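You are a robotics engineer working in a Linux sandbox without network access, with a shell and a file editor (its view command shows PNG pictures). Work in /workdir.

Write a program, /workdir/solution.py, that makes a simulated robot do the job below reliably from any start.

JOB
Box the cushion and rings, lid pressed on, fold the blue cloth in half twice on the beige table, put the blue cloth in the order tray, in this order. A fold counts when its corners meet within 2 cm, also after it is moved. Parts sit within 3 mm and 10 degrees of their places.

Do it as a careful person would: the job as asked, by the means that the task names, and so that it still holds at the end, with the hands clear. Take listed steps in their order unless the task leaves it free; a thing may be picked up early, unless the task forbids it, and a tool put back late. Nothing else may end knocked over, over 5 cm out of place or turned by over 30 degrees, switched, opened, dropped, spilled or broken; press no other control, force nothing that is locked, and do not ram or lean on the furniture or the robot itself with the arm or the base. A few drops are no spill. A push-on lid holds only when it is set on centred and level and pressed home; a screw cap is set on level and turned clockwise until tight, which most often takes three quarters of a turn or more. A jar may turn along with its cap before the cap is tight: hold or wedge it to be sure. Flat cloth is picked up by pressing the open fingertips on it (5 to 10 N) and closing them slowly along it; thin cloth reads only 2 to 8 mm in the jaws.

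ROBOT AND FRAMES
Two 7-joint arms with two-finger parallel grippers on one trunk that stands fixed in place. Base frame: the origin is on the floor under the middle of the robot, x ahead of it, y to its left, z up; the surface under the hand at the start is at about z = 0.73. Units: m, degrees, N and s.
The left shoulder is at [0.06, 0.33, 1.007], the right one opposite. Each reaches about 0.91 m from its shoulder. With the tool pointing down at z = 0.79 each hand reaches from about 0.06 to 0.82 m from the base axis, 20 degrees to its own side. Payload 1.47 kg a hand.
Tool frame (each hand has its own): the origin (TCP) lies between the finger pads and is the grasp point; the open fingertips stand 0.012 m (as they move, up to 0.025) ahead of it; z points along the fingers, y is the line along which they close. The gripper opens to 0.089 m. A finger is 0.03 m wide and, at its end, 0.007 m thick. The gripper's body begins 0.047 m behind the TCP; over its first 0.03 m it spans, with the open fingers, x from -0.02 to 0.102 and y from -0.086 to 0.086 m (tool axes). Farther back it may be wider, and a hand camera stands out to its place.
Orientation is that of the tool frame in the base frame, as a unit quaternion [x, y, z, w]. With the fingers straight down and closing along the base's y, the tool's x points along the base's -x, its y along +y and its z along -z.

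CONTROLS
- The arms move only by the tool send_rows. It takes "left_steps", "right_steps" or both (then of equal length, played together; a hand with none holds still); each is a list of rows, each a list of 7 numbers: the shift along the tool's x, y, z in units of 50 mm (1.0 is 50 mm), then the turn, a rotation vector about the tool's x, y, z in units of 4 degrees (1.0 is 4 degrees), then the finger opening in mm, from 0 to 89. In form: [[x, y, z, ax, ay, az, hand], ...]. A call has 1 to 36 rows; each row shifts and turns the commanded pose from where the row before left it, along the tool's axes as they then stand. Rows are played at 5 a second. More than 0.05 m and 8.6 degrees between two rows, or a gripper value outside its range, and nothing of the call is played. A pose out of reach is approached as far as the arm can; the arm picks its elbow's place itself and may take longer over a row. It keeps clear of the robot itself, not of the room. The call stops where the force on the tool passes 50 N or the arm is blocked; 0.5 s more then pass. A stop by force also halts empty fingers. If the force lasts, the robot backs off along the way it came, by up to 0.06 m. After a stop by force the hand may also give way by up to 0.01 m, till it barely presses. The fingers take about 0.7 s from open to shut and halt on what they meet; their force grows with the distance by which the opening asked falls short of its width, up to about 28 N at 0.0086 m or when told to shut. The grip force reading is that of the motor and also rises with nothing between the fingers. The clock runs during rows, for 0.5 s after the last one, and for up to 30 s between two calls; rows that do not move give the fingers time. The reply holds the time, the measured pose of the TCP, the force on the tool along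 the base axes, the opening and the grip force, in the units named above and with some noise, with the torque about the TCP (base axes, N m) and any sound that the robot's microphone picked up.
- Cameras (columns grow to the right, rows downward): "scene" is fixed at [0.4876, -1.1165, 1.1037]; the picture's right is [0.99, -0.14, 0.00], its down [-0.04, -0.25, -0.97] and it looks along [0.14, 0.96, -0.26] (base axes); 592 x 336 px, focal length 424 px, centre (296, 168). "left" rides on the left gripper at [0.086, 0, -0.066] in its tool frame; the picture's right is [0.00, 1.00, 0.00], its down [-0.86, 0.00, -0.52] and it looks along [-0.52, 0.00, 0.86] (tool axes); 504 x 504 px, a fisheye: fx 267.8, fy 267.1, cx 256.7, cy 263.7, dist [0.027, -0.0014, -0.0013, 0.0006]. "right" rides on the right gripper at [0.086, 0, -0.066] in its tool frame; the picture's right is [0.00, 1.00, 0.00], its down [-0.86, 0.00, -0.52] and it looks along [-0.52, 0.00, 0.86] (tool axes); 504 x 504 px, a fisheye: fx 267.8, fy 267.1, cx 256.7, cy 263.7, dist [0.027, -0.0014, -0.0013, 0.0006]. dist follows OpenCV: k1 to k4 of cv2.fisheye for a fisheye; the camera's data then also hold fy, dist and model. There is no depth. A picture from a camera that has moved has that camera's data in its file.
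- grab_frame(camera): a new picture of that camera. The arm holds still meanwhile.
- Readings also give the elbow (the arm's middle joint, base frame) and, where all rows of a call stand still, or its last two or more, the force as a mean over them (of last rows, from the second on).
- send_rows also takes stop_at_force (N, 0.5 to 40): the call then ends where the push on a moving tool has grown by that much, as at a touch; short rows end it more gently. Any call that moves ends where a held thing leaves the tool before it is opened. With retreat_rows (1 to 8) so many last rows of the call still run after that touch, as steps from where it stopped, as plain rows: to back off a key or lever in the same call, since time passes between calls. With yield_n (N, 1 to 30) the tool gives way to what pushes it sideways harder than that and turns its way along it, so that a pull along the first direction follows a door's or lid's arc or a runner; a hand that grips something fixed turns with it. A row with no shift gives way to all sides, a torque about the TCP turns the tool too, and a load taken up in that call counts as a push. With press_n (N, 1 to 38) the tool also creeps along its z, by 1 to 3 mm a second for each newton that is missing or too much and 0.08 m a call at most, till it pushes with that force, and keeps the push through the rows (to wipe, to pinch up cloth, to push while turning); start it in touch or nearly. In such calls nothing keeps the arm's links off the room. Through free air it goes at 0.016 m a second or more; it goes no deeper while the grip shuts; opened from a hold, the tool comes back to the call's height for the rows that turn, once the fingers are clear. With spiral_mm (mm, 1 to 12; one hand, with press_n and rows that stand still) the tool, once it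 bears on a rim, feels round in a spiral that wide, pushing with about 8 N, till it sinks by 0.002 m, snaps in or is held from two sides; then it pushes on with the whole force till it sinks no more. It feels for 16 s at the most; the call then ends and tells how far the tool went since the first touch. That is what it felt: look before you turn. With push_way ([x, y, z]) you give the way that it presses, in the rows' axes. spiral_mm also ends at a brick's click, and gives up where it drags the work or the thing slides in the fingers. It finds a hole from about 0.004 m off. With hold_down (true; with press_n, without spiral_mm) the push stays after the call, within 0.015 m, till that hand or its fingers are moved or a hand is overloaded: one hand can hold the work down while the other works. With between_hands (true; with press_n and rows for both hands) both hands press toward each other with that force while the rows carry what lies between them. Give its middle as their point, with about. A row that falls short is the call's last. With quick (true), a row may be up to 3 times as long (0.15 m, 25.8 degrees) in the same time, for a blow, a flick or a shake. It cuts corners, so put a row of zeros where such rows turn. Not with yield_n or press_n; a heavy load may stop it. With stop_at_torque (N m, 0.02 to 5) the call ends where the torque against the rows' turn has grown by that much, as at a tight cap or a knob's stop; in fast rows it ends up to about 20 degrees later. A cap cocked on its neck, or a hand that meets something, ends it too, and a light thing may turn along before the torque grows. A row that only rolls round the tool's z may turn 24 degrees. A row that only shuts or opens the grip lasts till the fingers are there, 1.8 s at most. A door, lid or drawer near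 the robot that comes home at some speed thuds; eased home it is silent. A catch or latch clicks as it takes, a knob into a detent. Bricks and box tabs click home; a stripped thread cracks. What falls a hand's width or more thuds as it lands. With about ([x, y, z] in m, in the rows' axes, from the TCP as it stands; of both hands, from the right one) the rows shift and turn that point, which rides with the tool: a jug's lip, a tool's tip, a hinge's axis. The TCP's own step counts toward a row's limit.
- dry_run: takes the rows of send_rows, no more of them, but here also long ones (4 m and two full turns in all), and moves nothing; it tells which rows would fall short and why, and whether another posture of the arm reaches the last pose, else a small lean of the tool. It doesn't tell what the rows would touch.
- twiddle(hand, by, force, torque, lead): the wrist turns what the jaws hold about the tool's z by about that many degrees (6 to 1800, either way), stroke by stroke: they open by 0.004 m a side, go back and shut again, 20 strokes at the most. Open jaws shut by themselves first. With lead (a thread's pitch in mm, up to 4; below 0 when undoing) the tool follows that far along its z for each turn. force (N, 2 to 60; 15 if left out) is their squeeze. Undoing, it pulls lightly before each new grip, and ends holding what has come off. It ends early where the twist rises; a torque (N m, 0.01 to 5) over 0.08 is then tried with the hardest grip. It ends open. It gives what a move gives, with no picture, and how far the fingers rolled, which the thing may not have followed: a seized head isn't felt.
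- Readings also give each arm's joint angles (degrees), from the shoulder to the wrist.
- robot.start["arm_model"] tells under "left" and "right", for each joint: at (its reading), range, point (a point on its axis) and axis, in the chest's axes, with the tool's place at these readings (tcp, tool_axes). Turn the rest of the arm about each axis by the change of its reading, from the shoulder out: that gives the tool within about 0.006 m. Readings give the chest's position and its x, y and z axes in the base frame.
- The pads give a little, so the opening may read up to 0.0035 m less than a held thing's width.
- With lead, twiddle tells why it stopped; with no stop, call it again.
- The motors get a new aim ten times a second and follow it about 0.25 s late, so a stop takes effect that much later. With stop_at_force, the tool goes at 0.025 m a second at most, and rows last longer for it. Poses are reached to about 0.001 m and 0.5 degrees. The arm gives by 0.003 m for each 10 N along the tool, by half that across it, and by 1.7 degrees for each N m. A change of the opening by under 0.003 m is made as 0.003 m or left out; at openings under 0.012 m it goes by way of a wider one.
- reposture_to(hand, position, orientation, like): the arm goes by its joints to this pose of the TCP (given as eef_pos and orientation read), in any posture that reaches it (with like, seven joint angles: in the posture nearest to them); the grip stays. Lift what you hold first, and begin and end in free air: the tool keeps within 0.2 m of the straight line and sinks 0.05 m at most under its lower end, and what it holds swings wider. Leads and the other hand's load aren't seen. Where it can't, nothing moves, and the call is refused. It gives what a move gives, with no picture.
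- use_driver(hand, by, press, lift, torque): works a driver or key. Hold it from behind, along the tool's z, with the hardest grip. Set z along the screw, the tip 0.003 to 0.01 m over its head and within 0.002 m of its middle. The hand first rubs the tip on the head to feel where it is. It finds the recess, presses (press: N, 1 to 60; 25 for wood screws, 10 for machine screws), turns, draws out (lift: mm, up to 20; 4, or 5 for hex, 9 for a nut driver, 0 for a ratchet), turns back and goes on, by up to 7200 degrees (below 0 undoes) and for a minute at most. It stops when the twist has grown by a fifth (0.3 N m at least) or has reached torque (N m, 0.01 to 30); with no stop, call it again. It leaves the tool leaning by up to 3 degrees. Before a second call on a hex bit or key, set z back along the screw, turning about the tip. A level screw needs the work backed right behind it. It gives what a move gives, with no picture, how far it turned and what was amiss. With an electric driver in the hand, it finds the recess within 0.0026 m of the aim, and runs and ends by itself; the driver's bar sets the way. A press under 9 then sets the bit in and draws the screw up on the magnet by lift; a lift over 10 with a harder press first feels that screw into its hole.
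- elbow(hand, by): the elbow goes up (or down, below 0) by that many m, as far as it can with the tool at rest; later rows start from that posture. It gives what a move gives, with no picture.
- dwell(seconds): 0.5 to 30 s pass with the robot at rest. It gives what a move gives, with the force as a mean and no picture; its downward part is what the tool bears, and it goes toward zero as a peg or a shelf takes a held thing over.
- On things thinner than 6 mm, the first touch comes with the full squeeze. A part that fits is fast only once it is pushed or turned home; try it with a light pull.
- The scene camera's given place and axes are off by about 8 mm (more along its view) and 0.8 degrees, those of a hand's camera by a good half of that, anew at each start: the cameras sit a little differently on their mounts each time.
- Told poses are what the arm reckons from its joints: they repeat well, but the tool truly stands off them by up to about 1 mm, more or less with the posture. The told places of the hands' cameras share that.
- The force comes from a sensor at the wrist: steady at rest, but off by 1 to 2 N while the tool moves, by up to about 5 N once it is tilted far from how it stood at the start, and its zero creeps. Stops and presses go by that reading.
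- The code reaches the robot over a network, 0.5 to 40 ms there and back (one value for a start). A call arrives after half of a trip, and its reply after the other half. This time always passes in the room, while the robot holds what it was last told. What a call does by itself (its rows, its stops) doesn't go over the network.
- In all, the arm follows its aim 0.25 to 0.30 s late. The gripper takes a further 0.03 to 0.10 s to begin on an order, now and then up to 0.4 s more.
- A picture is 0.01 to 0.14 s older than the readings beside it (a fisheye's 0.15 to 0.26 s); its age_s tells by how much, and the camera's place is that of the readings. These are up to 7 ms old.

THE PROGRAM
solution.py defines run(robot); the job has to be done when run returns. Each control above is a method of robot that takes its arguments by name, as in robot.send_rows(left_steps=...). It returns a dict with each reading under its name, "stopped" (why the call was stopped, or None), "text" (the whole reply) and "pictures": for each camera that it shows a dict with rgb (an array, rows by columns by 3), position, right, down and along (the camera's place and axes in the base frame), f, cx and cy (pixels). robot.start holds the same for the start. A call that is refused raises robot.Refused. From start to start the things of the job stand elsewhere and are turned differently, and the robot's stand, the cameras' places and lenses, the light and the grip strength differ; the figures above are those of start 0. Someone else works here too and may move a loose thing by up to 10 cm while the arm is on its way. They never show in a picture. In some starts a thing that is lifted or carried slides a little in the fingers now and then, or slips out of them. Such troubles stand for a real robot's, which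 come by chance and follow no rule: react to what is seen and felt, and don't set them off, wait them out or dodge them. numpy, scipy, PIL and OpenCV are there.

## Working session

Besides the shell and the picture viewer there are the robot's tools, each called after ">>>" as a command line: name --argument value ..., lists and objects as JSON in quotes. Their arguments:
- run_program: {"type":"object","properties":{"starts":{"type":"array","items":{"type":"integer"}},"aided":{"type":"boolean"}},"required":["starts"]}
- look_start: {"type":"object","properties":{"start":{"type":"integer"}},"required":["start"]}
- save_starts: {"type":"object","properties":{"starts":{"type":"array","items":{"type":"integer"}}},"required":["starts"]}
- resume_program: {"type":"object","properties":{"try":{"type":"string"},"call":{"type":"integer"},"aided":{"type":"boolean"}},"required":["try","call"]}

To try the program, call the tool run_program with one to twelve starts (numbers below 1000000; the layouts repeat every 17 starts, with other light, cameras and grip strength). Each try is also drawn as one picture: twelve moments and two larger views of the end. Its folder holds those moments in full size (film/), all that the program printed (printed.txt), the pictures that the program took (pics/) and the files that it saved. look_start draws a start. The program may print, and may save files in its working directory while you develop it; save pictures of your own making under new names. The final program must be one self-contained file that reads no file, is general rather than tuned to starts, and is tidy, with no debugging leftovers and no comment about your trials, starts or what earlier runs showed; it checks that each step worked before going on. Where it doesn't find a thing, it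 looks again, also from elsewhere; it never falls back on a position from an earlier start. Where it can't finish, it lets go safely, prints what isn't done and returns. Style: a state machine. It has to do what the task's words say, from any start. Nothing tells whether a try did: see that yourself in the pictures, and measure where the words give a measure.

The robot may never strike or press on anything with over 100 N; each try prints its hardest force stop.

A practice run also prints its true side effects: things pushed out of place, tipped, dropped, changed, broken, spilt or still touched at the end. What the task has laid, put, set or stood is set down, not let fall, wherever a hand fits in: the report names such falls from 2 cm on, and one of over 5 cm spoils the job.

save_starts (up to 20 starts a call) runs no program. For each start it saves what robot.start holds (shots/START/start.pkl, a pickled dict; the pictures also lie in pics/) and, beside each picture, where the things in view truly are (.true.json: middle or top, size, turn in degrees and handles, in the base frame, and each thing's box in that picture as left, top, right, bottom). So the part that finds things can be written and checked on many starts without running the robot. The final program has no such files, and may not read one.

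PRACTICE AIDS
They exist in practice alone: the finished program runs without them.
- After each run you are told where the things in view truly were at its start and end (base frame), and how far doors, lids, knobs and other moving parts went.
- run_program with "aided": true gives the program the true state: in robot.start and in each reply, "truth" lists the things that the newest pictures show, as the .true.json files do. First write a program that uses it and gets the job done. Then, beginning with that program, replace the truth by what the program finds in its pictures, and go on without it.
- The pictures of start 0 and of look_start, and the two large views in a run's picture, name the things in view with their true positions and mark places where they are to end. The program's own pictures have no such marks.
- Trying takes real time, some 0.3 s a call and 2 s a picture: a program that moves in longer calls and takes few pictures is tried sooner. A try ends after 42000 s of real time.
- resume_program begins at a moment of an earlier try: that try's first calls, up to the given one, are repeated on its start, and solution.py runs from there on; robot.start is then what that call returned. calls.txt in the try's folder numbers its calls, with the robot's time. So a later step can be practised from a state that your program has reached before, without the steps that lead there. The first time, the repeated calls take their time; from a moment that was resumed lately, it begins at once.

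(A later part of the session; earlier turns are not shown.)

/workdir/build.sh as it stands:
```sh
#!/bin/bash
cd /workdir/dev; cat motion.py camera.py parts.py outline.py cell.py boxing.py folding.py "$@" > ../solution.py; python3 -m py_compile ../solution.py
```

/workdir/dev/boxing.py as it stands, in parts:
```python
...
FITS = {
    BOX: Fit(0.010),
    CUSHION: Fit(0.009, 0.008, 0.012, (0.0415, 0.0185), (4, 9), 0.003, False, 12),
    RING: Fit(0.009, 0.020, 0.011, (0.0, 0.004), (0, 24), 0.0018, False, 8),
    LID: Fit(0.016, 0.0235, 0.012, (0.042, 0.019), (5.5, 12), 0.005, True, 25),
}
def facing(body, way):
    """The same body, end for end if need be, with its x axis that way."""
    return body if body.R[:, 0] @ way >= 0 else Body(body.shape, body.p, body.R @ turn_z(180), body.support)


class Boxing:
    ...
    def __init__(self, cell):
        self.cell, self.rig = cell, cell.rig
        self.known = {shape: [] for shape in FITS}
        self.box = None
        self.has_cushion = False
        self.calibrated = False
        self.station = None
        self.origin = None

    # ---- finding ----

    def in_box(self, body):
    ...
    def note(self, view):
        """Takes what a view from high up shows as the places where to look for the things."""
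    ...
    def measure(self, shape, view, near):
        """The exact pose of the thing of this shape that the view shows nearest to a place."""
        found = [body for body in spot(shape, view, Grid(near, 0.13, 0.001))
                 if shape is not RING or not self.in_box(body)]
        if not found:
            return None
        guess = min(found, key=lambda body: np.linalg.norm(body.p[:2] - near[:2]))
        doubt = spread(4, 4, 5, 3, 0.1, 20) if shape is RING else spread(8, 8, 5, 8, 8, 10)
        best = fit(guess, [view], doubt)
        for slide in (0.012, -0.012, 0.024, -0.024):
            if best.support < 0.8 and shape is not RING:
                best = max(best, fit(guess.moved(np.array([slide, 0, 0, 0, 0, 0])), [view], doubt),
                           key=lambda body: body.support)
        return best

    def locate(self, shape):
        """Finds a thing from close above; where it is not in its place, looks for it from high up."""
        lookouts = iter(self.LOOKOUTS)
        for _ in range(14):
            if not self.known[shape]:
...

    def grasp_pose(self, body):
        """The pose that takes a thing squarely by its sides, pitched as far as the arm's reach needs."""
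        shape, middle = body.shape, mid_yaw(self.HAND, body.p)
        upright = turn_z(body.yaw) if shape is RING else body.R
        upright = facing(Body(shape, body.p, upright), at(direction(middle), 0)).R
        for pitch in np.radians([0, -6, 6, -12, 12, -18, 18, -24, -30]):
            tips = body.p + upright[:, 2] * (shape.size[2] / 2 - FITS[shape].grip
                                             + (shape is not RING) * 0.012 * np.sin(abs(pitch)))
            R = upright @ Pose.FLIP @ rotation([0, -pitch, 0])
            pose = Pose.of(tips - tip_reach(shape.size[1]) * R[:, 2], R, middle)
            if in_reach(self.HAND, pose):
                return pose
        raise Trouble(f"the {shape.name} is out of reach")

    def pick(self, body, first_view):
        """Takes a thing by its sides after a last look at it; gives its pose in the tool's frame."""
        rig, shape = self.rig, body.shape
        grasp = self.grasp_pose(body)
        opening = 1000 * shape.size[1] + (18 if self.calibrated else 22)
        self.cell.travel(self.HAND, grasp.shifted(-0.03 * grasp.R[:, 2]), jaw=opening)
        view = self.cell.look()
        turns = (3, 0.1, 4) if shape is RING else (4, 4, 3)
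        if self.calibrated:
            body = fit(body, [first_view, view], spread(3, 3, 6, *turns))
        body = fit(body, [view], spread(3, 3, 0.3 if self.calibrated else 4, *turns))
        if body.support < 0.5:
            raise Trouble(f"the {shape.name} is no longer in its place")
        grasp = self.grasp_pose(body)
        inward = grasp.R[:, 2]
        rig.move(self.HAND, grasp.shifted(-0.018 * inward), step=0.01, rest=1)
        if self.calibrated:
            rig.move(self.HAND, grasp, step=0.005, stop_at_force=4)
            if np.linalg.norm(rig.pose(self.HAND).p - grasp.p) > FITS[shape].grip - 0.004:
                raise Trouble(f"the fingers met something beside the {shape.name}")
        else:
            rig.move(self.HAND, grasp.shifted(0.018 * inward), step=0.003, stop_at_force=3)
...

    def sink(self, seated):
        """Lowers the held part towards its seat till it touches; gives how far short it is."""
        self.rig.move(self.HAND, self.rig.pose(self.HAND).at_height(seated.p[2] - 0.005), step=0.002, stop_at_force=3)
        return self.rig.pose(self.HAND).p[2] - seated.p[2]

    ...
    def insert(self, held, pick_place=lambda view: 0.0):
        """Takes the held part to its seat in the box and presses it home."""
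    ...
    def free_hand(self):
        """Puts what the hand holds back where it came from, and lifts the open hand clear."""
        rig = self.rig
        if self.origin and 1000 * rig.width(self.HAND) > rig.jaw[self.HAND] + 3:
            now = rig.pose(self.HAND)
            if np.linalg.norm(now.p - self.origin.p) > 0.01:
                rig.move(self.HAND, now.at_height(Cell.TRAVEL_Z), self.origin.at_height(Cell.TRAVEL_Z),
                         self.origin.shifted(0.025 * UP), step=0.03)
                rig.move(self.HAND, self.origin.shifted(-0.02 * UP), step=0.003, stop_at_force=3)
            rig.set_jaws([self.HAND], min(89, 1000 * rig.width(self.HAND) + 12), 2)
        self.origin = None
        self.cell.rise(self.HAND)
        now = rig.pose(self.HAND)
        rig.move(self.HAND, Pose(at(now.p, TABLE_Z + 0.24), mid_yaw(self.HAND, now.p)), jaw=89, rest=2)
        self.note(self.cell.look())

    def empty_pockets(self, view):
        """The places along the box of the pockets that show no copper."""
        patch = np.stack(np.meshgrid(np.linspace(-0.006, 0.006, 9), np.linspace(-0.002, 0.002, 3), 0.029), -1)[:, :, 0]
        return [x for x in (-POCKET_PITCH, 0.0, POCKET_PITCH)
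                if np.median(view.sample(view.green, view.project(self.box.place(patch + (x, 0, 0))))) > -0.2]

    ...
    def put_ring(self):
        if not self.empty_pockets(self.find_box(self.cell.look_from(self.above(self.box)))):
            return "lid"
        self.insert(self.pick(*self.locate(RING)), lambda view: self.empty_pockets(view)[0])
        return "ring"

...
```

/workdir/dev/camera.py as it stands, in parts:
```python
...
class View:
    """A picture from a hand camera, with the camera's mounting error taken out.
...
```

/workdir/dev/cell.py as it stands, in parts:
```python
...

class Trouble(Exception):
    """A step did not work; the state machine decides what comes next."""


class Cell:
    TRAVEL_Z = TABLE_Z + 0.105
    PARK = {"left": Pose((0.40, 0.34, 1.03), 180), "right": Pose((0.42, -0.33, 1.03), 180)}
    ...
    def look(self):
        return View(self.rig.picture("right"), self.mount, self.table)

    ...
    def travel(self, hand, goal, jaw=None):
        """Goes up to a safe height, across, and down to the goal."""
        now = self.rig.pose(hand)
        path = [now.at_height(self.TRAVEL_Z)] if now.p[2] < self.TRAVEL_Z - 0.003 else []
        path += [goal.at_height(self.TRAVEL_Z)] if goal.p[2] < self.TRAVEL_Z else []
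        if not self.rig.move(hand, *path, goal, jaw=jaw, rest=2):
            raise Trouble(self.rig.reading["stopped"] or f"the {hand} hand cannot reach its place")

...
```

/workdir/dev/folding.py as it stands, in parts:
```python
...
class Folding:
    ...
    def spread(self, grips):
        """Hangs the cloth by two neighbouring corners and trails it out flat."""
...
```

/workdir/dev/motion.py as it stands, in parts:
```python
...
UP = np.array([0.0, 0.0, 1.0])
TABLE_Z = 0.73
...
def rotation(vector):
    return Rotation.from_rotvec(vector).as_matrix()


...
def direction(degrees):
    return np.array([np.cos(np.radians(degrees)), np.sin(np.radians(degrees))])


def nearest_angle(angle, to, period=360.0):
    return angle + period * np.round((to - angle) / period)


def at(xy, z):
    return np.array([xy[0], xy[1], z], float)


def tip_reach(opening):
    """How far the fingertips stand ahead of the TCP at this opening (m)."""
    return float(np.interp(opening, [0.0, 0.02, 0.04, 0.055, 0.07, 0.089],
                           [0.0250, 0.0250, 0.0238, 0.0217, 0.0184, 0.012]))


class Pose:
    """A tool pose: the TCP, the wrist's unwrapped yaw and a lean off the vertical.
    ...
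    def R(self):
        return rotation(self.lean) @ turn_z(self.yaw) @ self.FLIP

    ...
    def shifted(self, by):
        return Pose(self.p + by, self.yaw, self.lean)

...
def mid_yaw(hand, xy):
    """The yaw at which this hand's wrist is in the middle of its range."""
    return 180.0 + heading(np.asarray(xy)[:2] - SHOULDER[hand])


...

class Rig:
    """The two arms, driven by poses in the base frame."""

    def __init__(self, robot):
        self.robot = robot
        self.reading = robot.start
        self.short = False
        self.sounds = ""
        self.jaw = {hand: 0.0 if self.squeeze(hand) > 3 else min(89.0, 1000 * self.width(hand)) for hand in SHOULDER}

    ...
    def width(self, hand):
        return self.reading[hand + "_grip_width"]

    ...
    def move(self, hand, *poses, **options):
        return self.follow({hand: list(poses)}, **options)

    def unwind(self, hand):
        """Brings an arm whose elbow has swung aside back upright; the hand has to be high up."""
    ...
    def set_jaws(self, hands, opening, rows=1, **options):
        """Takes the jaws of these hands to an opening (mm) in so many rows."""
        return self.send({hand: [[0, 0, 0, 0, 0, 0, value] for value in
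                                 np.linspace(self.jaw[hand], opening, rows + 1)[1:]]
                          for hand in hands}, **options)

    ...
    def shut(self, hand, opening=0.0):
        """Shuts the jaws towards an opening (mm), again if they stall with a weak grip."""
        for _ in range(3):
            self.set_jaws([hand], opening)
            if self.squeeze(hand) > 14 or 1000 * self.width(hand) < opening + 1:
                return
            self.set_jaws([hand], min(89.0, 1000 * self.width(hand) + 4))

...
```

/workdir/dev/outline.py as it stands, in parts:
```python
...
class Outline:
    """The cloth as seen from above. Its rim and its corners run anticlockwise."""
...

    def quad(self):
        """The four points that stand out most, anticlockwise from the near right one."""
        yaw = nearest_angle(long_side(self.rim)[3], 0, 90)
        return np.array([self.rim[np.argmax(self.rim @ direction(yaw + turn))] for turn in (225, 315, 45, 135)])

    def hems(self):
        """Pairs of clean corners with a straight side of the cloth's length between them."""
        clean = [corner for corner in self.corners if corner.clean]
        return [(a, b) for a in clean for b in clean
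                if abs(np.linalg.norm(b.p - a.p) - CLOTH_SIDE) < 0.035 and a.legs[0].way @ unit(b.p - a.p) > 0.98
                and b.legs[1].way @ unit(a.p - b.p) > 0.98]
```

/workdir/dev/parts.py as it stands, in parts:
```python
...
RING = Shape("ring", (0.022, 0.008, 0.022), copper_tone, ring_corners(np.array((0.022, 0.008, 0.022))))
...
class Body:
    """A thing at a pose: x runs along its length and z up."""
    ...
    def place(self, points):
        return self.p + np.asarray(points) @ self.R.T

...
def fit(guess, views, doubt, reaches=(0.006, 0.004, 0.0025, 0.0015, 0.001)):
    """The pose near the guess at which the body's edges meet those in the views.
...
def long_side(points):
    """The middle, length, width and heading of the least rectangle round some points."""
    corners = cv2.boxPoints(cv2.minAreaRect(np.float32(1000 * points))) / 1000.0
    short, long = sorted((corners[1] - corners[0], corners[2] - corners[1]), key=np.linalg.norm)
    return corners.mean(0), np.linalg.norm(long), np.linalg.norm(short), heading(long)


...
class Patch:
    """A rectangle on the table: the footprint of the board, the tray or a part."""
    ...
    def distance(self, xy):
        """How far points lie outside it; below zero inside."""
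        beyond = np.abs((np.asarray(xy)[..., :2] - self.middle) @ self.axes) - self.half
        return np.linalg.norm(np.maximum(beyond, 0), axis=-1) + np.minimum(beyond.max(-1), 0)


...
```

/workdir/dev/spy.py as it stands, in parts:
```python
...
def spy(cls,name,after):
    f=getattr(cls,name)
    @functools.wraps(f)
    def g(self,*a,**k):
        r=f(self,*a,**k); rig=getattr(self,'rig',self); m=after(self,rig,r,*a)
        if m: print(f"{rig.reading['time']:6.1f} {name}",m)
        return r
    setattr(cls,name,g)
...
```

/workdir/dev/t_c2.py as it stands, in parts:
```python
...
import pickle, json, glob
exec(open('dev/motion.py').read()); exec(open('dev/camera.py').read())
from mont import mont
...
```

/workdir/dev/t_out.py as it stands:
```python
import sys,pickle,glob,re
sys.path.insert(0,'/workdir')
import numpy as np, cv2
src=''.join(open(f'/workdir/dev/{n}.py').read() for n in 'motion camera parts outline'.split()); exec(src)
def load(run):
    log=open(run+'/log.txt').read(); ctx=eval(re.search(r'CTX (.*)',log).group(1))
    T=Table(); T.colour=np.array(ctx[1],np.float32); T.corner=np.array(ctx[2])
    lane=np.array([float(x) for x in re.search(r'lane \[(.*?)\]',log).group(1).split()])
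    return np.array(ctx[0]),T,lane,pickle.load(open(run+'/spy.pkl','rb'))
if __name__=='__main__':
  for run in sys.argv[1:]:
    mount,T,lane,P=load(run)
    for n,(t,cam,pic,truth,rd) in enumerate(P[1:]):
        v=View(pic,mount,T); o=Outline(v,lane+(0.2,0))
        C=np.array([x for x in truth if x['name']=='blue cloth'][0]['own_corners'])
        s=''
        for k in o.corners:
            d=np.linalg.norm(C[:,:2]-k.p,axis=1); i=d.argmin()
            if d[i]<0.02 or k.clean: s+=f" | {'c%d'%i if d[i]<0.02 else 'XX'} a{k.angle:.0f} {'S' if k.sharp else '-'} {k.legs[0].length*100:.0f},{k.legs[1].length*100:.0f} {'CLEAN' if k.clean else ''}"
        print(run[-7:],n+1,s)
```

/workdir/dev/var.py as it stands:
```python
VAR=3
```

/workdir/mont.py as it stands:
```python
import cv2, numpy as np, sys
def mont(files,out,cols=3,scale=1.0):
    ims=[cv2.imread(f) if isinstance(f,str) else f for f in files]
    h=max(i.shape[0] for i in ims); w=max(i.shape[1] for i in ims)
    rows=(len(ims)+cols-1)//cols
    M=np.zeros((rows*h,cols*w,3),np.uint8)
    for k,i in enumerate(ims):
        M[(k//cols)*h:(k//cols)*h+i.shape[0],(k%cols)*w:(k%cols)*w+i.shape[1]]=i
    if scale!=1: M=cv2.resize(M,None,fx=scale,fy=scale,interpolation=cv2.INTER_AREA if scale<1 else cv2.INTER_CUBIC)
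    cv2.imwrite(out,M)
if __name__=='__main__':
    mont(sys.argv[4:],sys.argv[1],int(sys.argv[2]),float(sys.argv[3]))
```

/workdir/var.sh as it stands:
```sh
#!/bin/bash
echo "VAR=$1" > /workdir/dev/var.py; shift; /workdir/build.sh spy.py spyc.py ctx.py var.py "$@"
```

View /workdir/v/a.png

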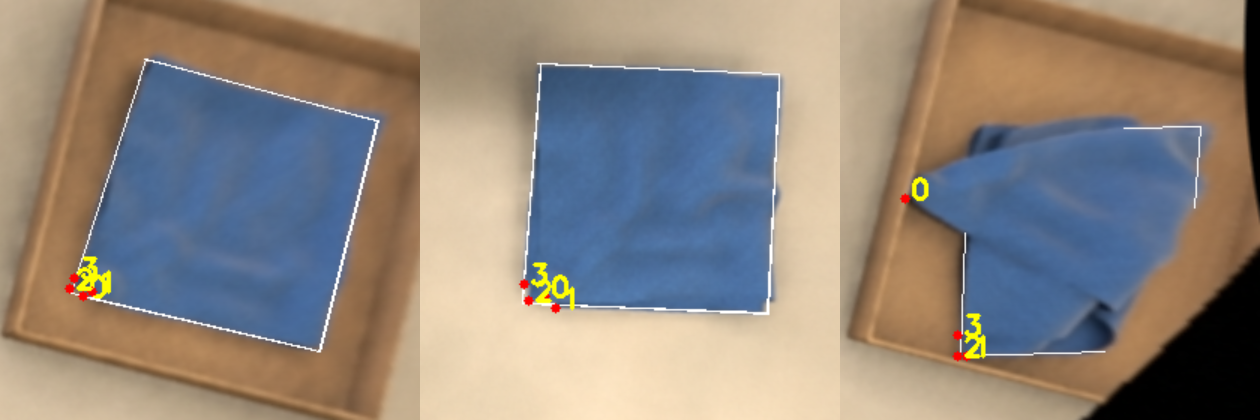

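```bash
cd /workdir; python3 - <<'EOF'
import json,glob,pickle,numpy as np
for s in (0,1,7):
    d=json.load(open(f'shots/{s}/pics/000_scene.true.json')); d=d if isinstance(d,list) else d.get('things',d)
    print([x for x in d if 'cloth' in x['name']])
for r in sorted(glob.glob('runs/0*/spy.pkl')):
    M=np.zeros(4)
    try:
        for t,cam,pic,truth,rd in pickle.load(open(r,'rb')):
            for x in truth or []:
                if x['name']=='blue cloth':
                    C=np.array(x['own_corners']); M=np.maximum(M,np.linalg.norm(C-np.roll(C,1,0),axis=1))
    except Exception as e: continue
    if M.max()>0.28: print(r,(M*1000).round())
EOF
```

```text
[{'name': 'blue cloth', 'centre': [0.414, 0.066, 0.751], 'corners': [[0.319, 0.152, 0.731], [0.431, -0.045, 0.731], [0.484, -0.017, 0.74], [0.392, 0.15, 0.756]], 'top_z': 0.815, 'own_corners': [[0.482, 0.007, 0.731], [0.414, 0.086, 0.731], [0.319, 0.152, 0.731], [0.475, 0.034, 0.736]], 'lies_open': 0.18, 'box': [179, 158, 235, 200]}]
[{'name': 'blue cloth', 'centre': [0.454, 0.051, 0.746], 'corners': [[0.355, 0.161, 0.748], [0.449, -0.071, 0.731], [0.508, -0.052, 0.738], [0.468, 0.18, 0.747]], 'top_z': 0.781, 'own_corners': [[0.51, -0.028, 0.731], [0.457, 0.06, 0.731], [0.365, 0.16, 0.731], [0.518, 0.037, 0.731]], 'lies_open': 0.28, 'box': [227, 139, 283, 178]}]
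[{'name': 'blue cloth', 'centre': [0.482, 0.215, 0.746], 'corners': [[0.406, 0.355, 0.731], [0.463, 0.09, 0.739], [0.525, 0.096, 0.743], [0.494, 0.353, 0.762]], 'top_z': 0.779, 'own_corners': [[0.531, 0.117, 0.731], [0.491, 0.215, 0.731], [0.406, 0.355, 0.731], [0.553, 0.213, 0.731]], 'lies_open': 0.26, 'box': [258, 120, 295, 156]}]
runs/023_start0/spy.pkl [180. 307. 312. 291.]
runs/023_start1/spy.pkl [308. 308. 309. 298.]
runs/023_start2/spy.pkl [300. 183. 293. 294.]
runs/023_start4/spy.pkl [287. 259. 278. 303.]
runs/023_start7/spy.pkl [290. 293. 305. 316.]
runs/024_start7/spy.pkl [290. 303. 305. 316.]
```

```bash
cd /workdir && python3 - <<'EOF'
p='dev/motion.py'; s=open(p).read()
s=s.replace('''class Rig:
    """The two arms''','''class Trouble(Exception):
    """A step did not work; the state machine decides what comes next."""


class Rig:
    """The two arms''')
open(p,'w').write(s)
p='dev/cell.py'; s=open(p).read()
s=s.replace('''class Trouble(Exception):
    """A step did not work; the state machine decides what comes next."""


''','')
open(p,'w').write(s)

p='dev/boxing.py'; s=open(p).read()
s=s.replace('''                           key=lambda body: body.support)
        return best

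    def locate''','''                           key=lambda body: body.support)
        if best.support < 0.8 and shape is RING:
            flat = Body(RING, guess.p - 0.007 * UP, rotation([np.pi / 2, 0, 0]))
            best = max(best, fit(flat, [view], spread(5, 5, 5, 3, 0.1, 3)), key=lambda body: body.support)
        return best

    def locate''')
s=s.replace('''    def grasp_pose(self, body):
        """The pose that takes a thing squarely by its sides, pitched as far as the arm's reach needs."""
        shape, middle = body.shape, mid_yaw(self.HAND, body.p)
''','''    def room(self, points, but=None):
        """How far points are from the nearest of the things known, leaving one body out."""
        others = [other for other in sum(self.known.values(), [self.box] if self.box else [])
                  if but is None or np.linalg.norm(other.p[:2] - but.p[:2]) > 0.015
                  and (other.shape is not but.shape or but.shape is RING)]
        return min((Patch(other.p, *other.shape.size[:2], other.yaw).distance(points).min() for other in others),
                   default=1.0)

    def grip_point(self, body, opening):
        """The place along a thing, from its middle, where the fingers best pass the things beside it."""
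        fingers = np.array([(x, side * (opening / 2000 + 0.004), 0) for x in (-0.015, 0, 0.015) for side in (-1, 1)])
        body = facing(body, at(direction(mid_yaw(self.HAND, body.p)), 0))
        slides = np.array([0, -0.5, 0.5, -1, 1]) * (0.012 if body.shape is RING else 0.032)
        slide = max(slides, key=lambda slide: min(self.room(body.place(fingers + (slide, 0, 0)), body), 0.01)
                    - 0.1 * abs(slide) - 0.02 * self.blocked.count(slide))
        return slide

    def grasp_pose(self, body, slide):
        """The pose that takes a thing squarely by its sides, pitched as far as the arm's reach needs."""
        shape, middle = body.shape, mid_yaw(self.HAND, body.p)
''')
s=s.replace('''            tips = body.p + upright[:, 2] * (shape.size[2] / 2 - FITS[shape].grip
                                             + (shape is not RING) * 0.012 * np.sin(abs(pitch)))
''','''            height = shape.size[2] / 2 - FITS[shape].grip + (shape is not RING) * 0.012 * np.sin(abs(pitch))
            tips = body.p + upright @ (slide, 0, height)
''')
s=s.replace('''        grasp = self.grasp_pose(body)
        opening = 1000 * shape.size[1] + (18 if self.calibrated else 22)
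''','''        opening = 1000 * shape.size[1] + (18 if self.calibrated else 22)
        slide = self.grip_point(body, opening)
        grasp = self.grasp_pose(body, slide)
''')
s=s.replace('''        grasp = self.grasp_pose(body)
        inward = grasp.R[:, 2]
        rig.move(self.HAND, grasp.shifted(-0.018 * inward), step=0.01, rest=1)
        if self.calibrated:
            rig.move(self.HAND, grasp, step=0.005, stop_at_force=4)
            if np.linalg.norm(rig.pose(self.HAND).p - grasp.p) > FITS[shape].grip - 0.004:
                raise Trouble(f"the fingers met something beside the {shape.name}")
        else:
            rig.move(self.HAND, grasp.shifted(0.018 * inward), step=0.003, stop_at_force=3)
            rig.move(self.HAND, rig.pose(self.HAND).shifted(-0.005 * inward), step=0.005)
        self.origin''','''        grasp = self.grasp_pose(body, slide)
        inward = grasp.R[:, 2]
        if rig.move(self.HAND, grasp.shifted(-0.018 * inward), step=0.01, rest=1, stop_at_force=8):
            rig.move(self.HAND, grasp.shifted((0 if self.calibrated else 0.018) * inward), step=0.004, stop_at_force=4)
        if (grasp.p - rig.pose(self.HAND).p) @ inward > FITS[shape].grip - 0.004:
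            self.blocked.append(slide)
            raise Trouble(f"the fingers met something beside the {shape.name}")
        if not self.calibrated:
            rig.move(self.HAND, rig.pose(self.HAND).shifted(-0.005 * inward), step=0.005)
        self.blocked = []
        self.origin''')
s=s.replace('''        self.origin = None

    # ---- finding''','''        self.origin = None
        self.blocked = []

    # ---- finding''')
s=s.replace('''    def sink(self''','''    def stand_up(self, ring):
        """Takes a ring that lies flat across its width, and stands it near the table's right edge."""
        rig, cell = self.rig, self.cell

        def holding(centre, yaw, pitch):
            pose = Pose(centre, yaw, np.radians(pitch) * at(direction(yaw + 90), 0))
            return pose.shifted(pose.R @ (0.007, 0, 0.002 - tip_reach(0.022)))

        def fingers(yaw):
            return [ring.p[:2] + x * direction(yaw) + y * direction(yaw + 90)
                    for x in (-0.022, -0.007, 0.008) for y in (-0.021, 0.021)]

        yaw = max(mid_yaw(self.HAND, ring.p) + np.array([0, 30, -30, 60, -60, 90, -90]),
                  key=lambda yaw: min(self.room(fingers(yaw), ring), 0.012) - 0.02 * self.blocked.count(round(yaw, -1)))
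        cell.travel(self.HAND, holding(ring.p + 0.035 * UP, yaw, -6), jaw=34)
        ring = fit(ring, [cell.look()], spread(4, 4, 2, 3, 0.1, 3))
        grasp = holding(ring.p, yaw, -6)
        rig.move(self.HAND, grasp.shifted(0.012 * UP), grasp.shifted(-0.01 * UP), step=0.003, stop_at_force=3)
        rig.move(self.HAND, rig.pose(self.HAND).shifted(0.0015 * UP))
        self.origin = rig.pose(self.HAND)
        rig.shut(self.HAND, 13)
        if abs(rig.width(self.HAND) - RING.size[0]) > 0.003:
            self.blocked.append(round(yaw, -1))
            raise Trouble("the flat ring is not between the fingers")
        spots = [at((x, cell.table.corner[1] + 0.055), TABLE_Z + RING.size[2] / 2) for x in np.arange(0.42, 0.64, 0.03)]
        spot = max(spots, key=lambda spot: min(self.room([spot], ring), cell.board.distance(spot) + 0.05, 0.11))
        cell.travel(self.HAND, holding(spot + 0.15 * UP, 270, 0))
        upright = holding(spot, 270, 80)
        if not rig.move(self.HAND, upright.shifted(0.15 * UP), upright.shifted(0.03 * UP), step=0.03):
            raise Trouble("the ring cannot be stood up")
        rig.move(self.HAND, upright.shifted(-0.008 * UP), step=0.003, stop_at_force=3)
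        rig.move(self.HAND, rig.pose(self.HAND).shifted(0.0005 * UP))
        rig.set_jaws([self.HAND], 40, 4)
        self.origin, self.blocked = None, []
        back = rig.pose(self.HAND).shifted(-0.04 * upright.R[:, 2])
        rig.move(self.HAND, back, back.shifted(0.15 * UP), holding(spot + 0.2 * UP, 225, 0), step=0.03)
        self.known[RING].insert(0, Body(RING, spot, np.eye(3)))

    def sink(self''')
s=s.replace('''        self.insert(self.pick(*self.locate(RING)), lambda view: self.empty_pockets(view)[0])
''','''        ring, view = self.locate(RING)
        if ring.tilt > 45:
            self.stand_up(ring)
        else:
            self.insert(self.pick(ring, view), lambda view: self.empty_pockets(view)[0])
''')
s=s.replace('''jaw=89, rest=2)
        self.note(self.cell.look())''','''jaw=89, rest=2)
        rig.unwind(self.HAND)
        self.note(self.cell.look())''')
s=s.replace('''        slide = max(slides, key=lambda slide: min(self.room(body.place(fingers + (slide, 0, 0)), body), 0.01)
                    - 0.1 * abs(slide) - 0.02 * self.blocked.count(slide))
        return slide
''','''        return max(slides, key=lambda slide: min(self.room(body.place(fingers + (slide, 0, 0)), body), 0.01)
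                   - 0.1 * abs(slide) - 0.02 * self.blocked.count(slide))
''')
open(p,'w').write(s)
EOF
python3 - <<'EOF'
import numpy as np
exec(open('/workdir/dev/motion.py').read())
for yaw,pitch in ((270,80),(180,-6)):
    P=Pose((0,0,0),yaw,np.radians(pitch)*at(direction(yaw+90),0)); print(P.R.round(2).T)
EOF
python3 mont.py v/a.png 4 0.7 shots/{0,2,3,5,8,9,13,15}/pics/000_scene.png
```

```text
[[ 0.    0.17  0.98]
 [ 1.   -0.    0.  ]
 [ 0.    0.98 -0.17]]
[[ 0.99 -0.   -0.1 ]
 [-0.   -1.   -0.  ]
 [-0.1   0.   -0.99]]
```

View /workdir/v/a.png

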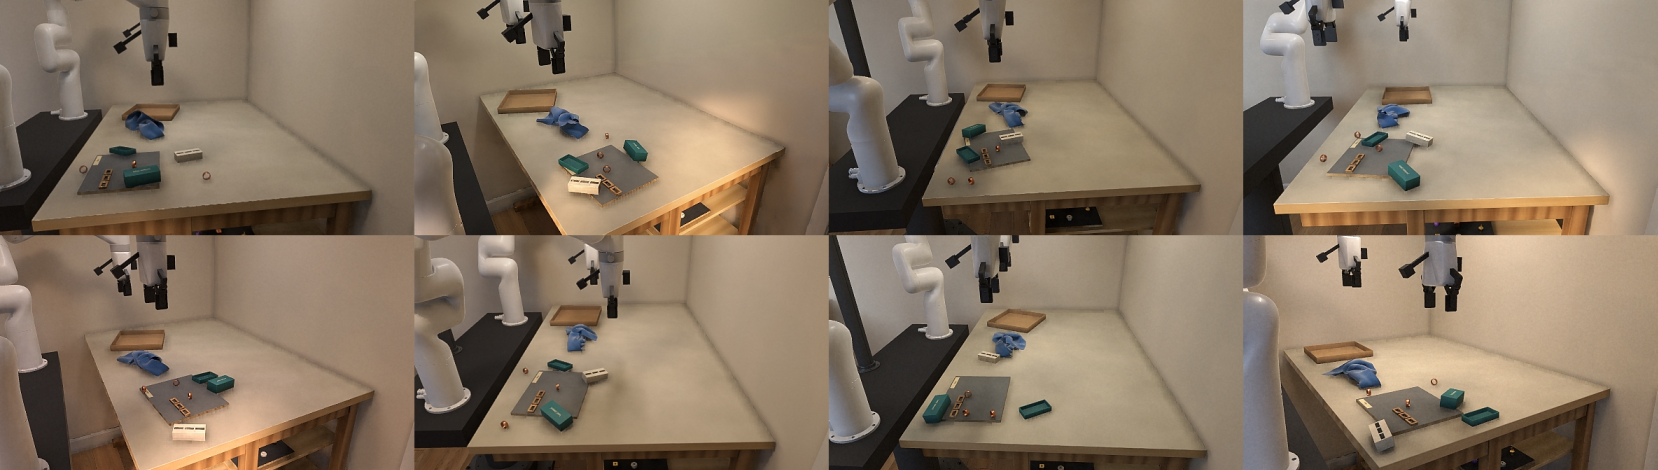

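```bash
cd /workdir && python3 - <<'EOF'
p='dev/outline.py'; s=open(p).read()
a=s.index('    def quad(self):'); b=s.index('    def hems(self):')
s=s[:a]+s[b:]
s+='''

class Quad:
    """Four straight sides fitted to an outline, anticlockwise from the near right corner.

    Its flaw is the greatest distance between it and the outline.
    """

    def __init__(self, outline):
        rim = outline.rim
        yaw = nearest_angle(long_side(rim)[3], 0, 90)
        marks = [np.argmax(rim @ direction(yaw + turn)) for turn in (225, 315, 45, 135)]
        normals, offsets = [], []
        for k in range(4):
            side = np.roll(rim, -marks[k], 0)[:max(8, (marks[(k + 1) % 4] - marks[k]) % len(rim))]
            side = side[len(side) // 12:len(side) - len(side) // 12]
            normals.append(np.linalg.svd(side - side.mean(0), full_matrices=False)[2][1])
            offsets.append(normals[-1] @ side.mean(0))
        self.corners = np.array([np.linalg.lstsq([normals[k - 1], normals[k]], [offsets[k - 1], offsets[k]],
                                                 rcond=None)[0] for k in range(4)])
        ends = np.roll(self.corners, -1, 0)
        self.middles, self.sides = (self.corners + ends) / 2, np.linalg.norm(ends - self.corners, axis=1)
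        apart = np.linalg.norm(np.linspace(self.corners, ends, 120).reshape(-1, 1, 2) - rim[::2], axis=2)
        self.flaw = max(apart.min(0).max(), apart.min(1).max())

    def measures(self, length, width, within):
        """Whether it is a rectangle of this size, length along x and width along y."""
        return self.flaw < 0.012 and np.abs(self.sides - (length, width, length, width)).max() < within
'''
open(p,'w').write(s)
EOF
cat > dev/t_quad.py <<'EOF'
import sys; sys.argv=sys.argv; exec(open('/workdir/dev/t_out.py').read().split("if __name__")[0])
for run in sys.argv[1:]:
    mount,T,lane,P=load(run)
    for n,(t,cam,pic,truth,rd) in enumerate(P):
        c=[x for x in truth if x['name']=='blue cloth']
        if not c: continue
        v=View(pic,mount,T); o=Outline(v,lane+(0.2,0)); C=np.array(c[0]['own_corners'])
        if o.cover<0.06: continue
        q=Quad(o)
        if q.flaw<0.03: print(run[-10:],n,f'cover {o.cover:.2f} flaw {q.flaw*1000:.0f}',(q.sides*1000).round(),'true off',(np.linalg.norm(C[:,None,:2]-q.corners,axis=2).min(1)*1000).round())
EOF
python3 dev/t_quad.py runs/023_start{0,1,7} runs/02[45678]_start7
```

```text
023_start0 0 cover 0.21 flaw 23 [ 76. 173. 119. 224.] true off [29. 57. 15. 56.]
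023_start0 1 cover 0.22 flaw 27 [ 82. 224.  87. 250.] true off [ 18. 112.  23.  45.]
023_start0 2 cover 0.36 flaw 27 [446. 179. 323.  39.] true off [ 23. 160.  24. 103.]
023_start0 4 cover 0.91 flaw 11 [303. 317. 297. 233.] true off [ 2.  4. 22. 71.]
023_start1 3 cover 0.62 flaw 23 [ 81. 268. 309. 376.] true off [20.  5. 15. 89.]
023_start1 5 cover 1.01 flaw 13 [294. 319. 296. 292.] true off [14.  1. 10.  3.]
023_start7 2 cover 0.39 flaw 29 [202. 171. 122. 350.] true off [54. 21. 23.  8.]
023_start7 3 cover 0.26 flaw 21 [303. 152. 295.  18.] true off [68. 34. 22. 14.]
023_start7 4 cover 0.77 flaw 23 [168. 310. 282. 316.] true off [ 11.   8.  28. 118.]
023_start7 5 cover 0.77 flaw 21 [173. 289. 282. 337.] true off [  6.   4.  32. 119.]
023_start7 6 cover 1.02 flaw 7 [292. 295. 308. 313.] true off [5. 3. 7. 3.]
024_start7 0 cover 1.02 flaw 7 [293. 295. 307. 313.] true off [5. 3. 6. 3.]
024_start7 1 cover 0.55 flaw 6 [157. 310. 158. 319.] true off [7. 2. 5. 7.]
024_start7 2 cover 0.29 flaw 5 [157. 163. 161. 164.] true off [10. 20.  4. 14.]
025_start7 0 cover 0.29 flaw 5 [157. 159. 160. 162.] true off [10. 19.  3. 14.]
025_start7 1 cover 0.29 flaw 5 [159. 163. 161. 164.] true off [10. 19.  3. 14.]
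025_start7 2 cover 0.21 flaw 9 [161. 148. 165.  89.] true off [23. 14.  5. 16.]
026_start7 0 cover 0.29 flaw 6 [157. 163. 161. 163.] true off [10. 21.  4. 13.]
026_start7 1 cover 0.19 flaw 7 [166. 135. 161.  82.] true off [ 9. 15.  4. 11.]
026_start7 2 cover 0.20 flaw 8 [167. 134. 162.  84.] true off [ 9. 15.  3. 10.]
027_start7 0 cover 0.29 flaw 5 [157. 163. 161. 164.] true off [10. 20.  3. 13.]
027_start7 1 cover 0.29 flaw 7 [160. 165. 160. 158.] true off [16. 23.  5. 14.]
028_start7 0 cover 0.29 flaw 5 [157. 163. 161. 164.] true off [10. 20.  3. 13.]
028_start7 1 cover 0.18 flaw 15 [134.  89. 165. 131.] true off [28.  8. 14. 19.]
```

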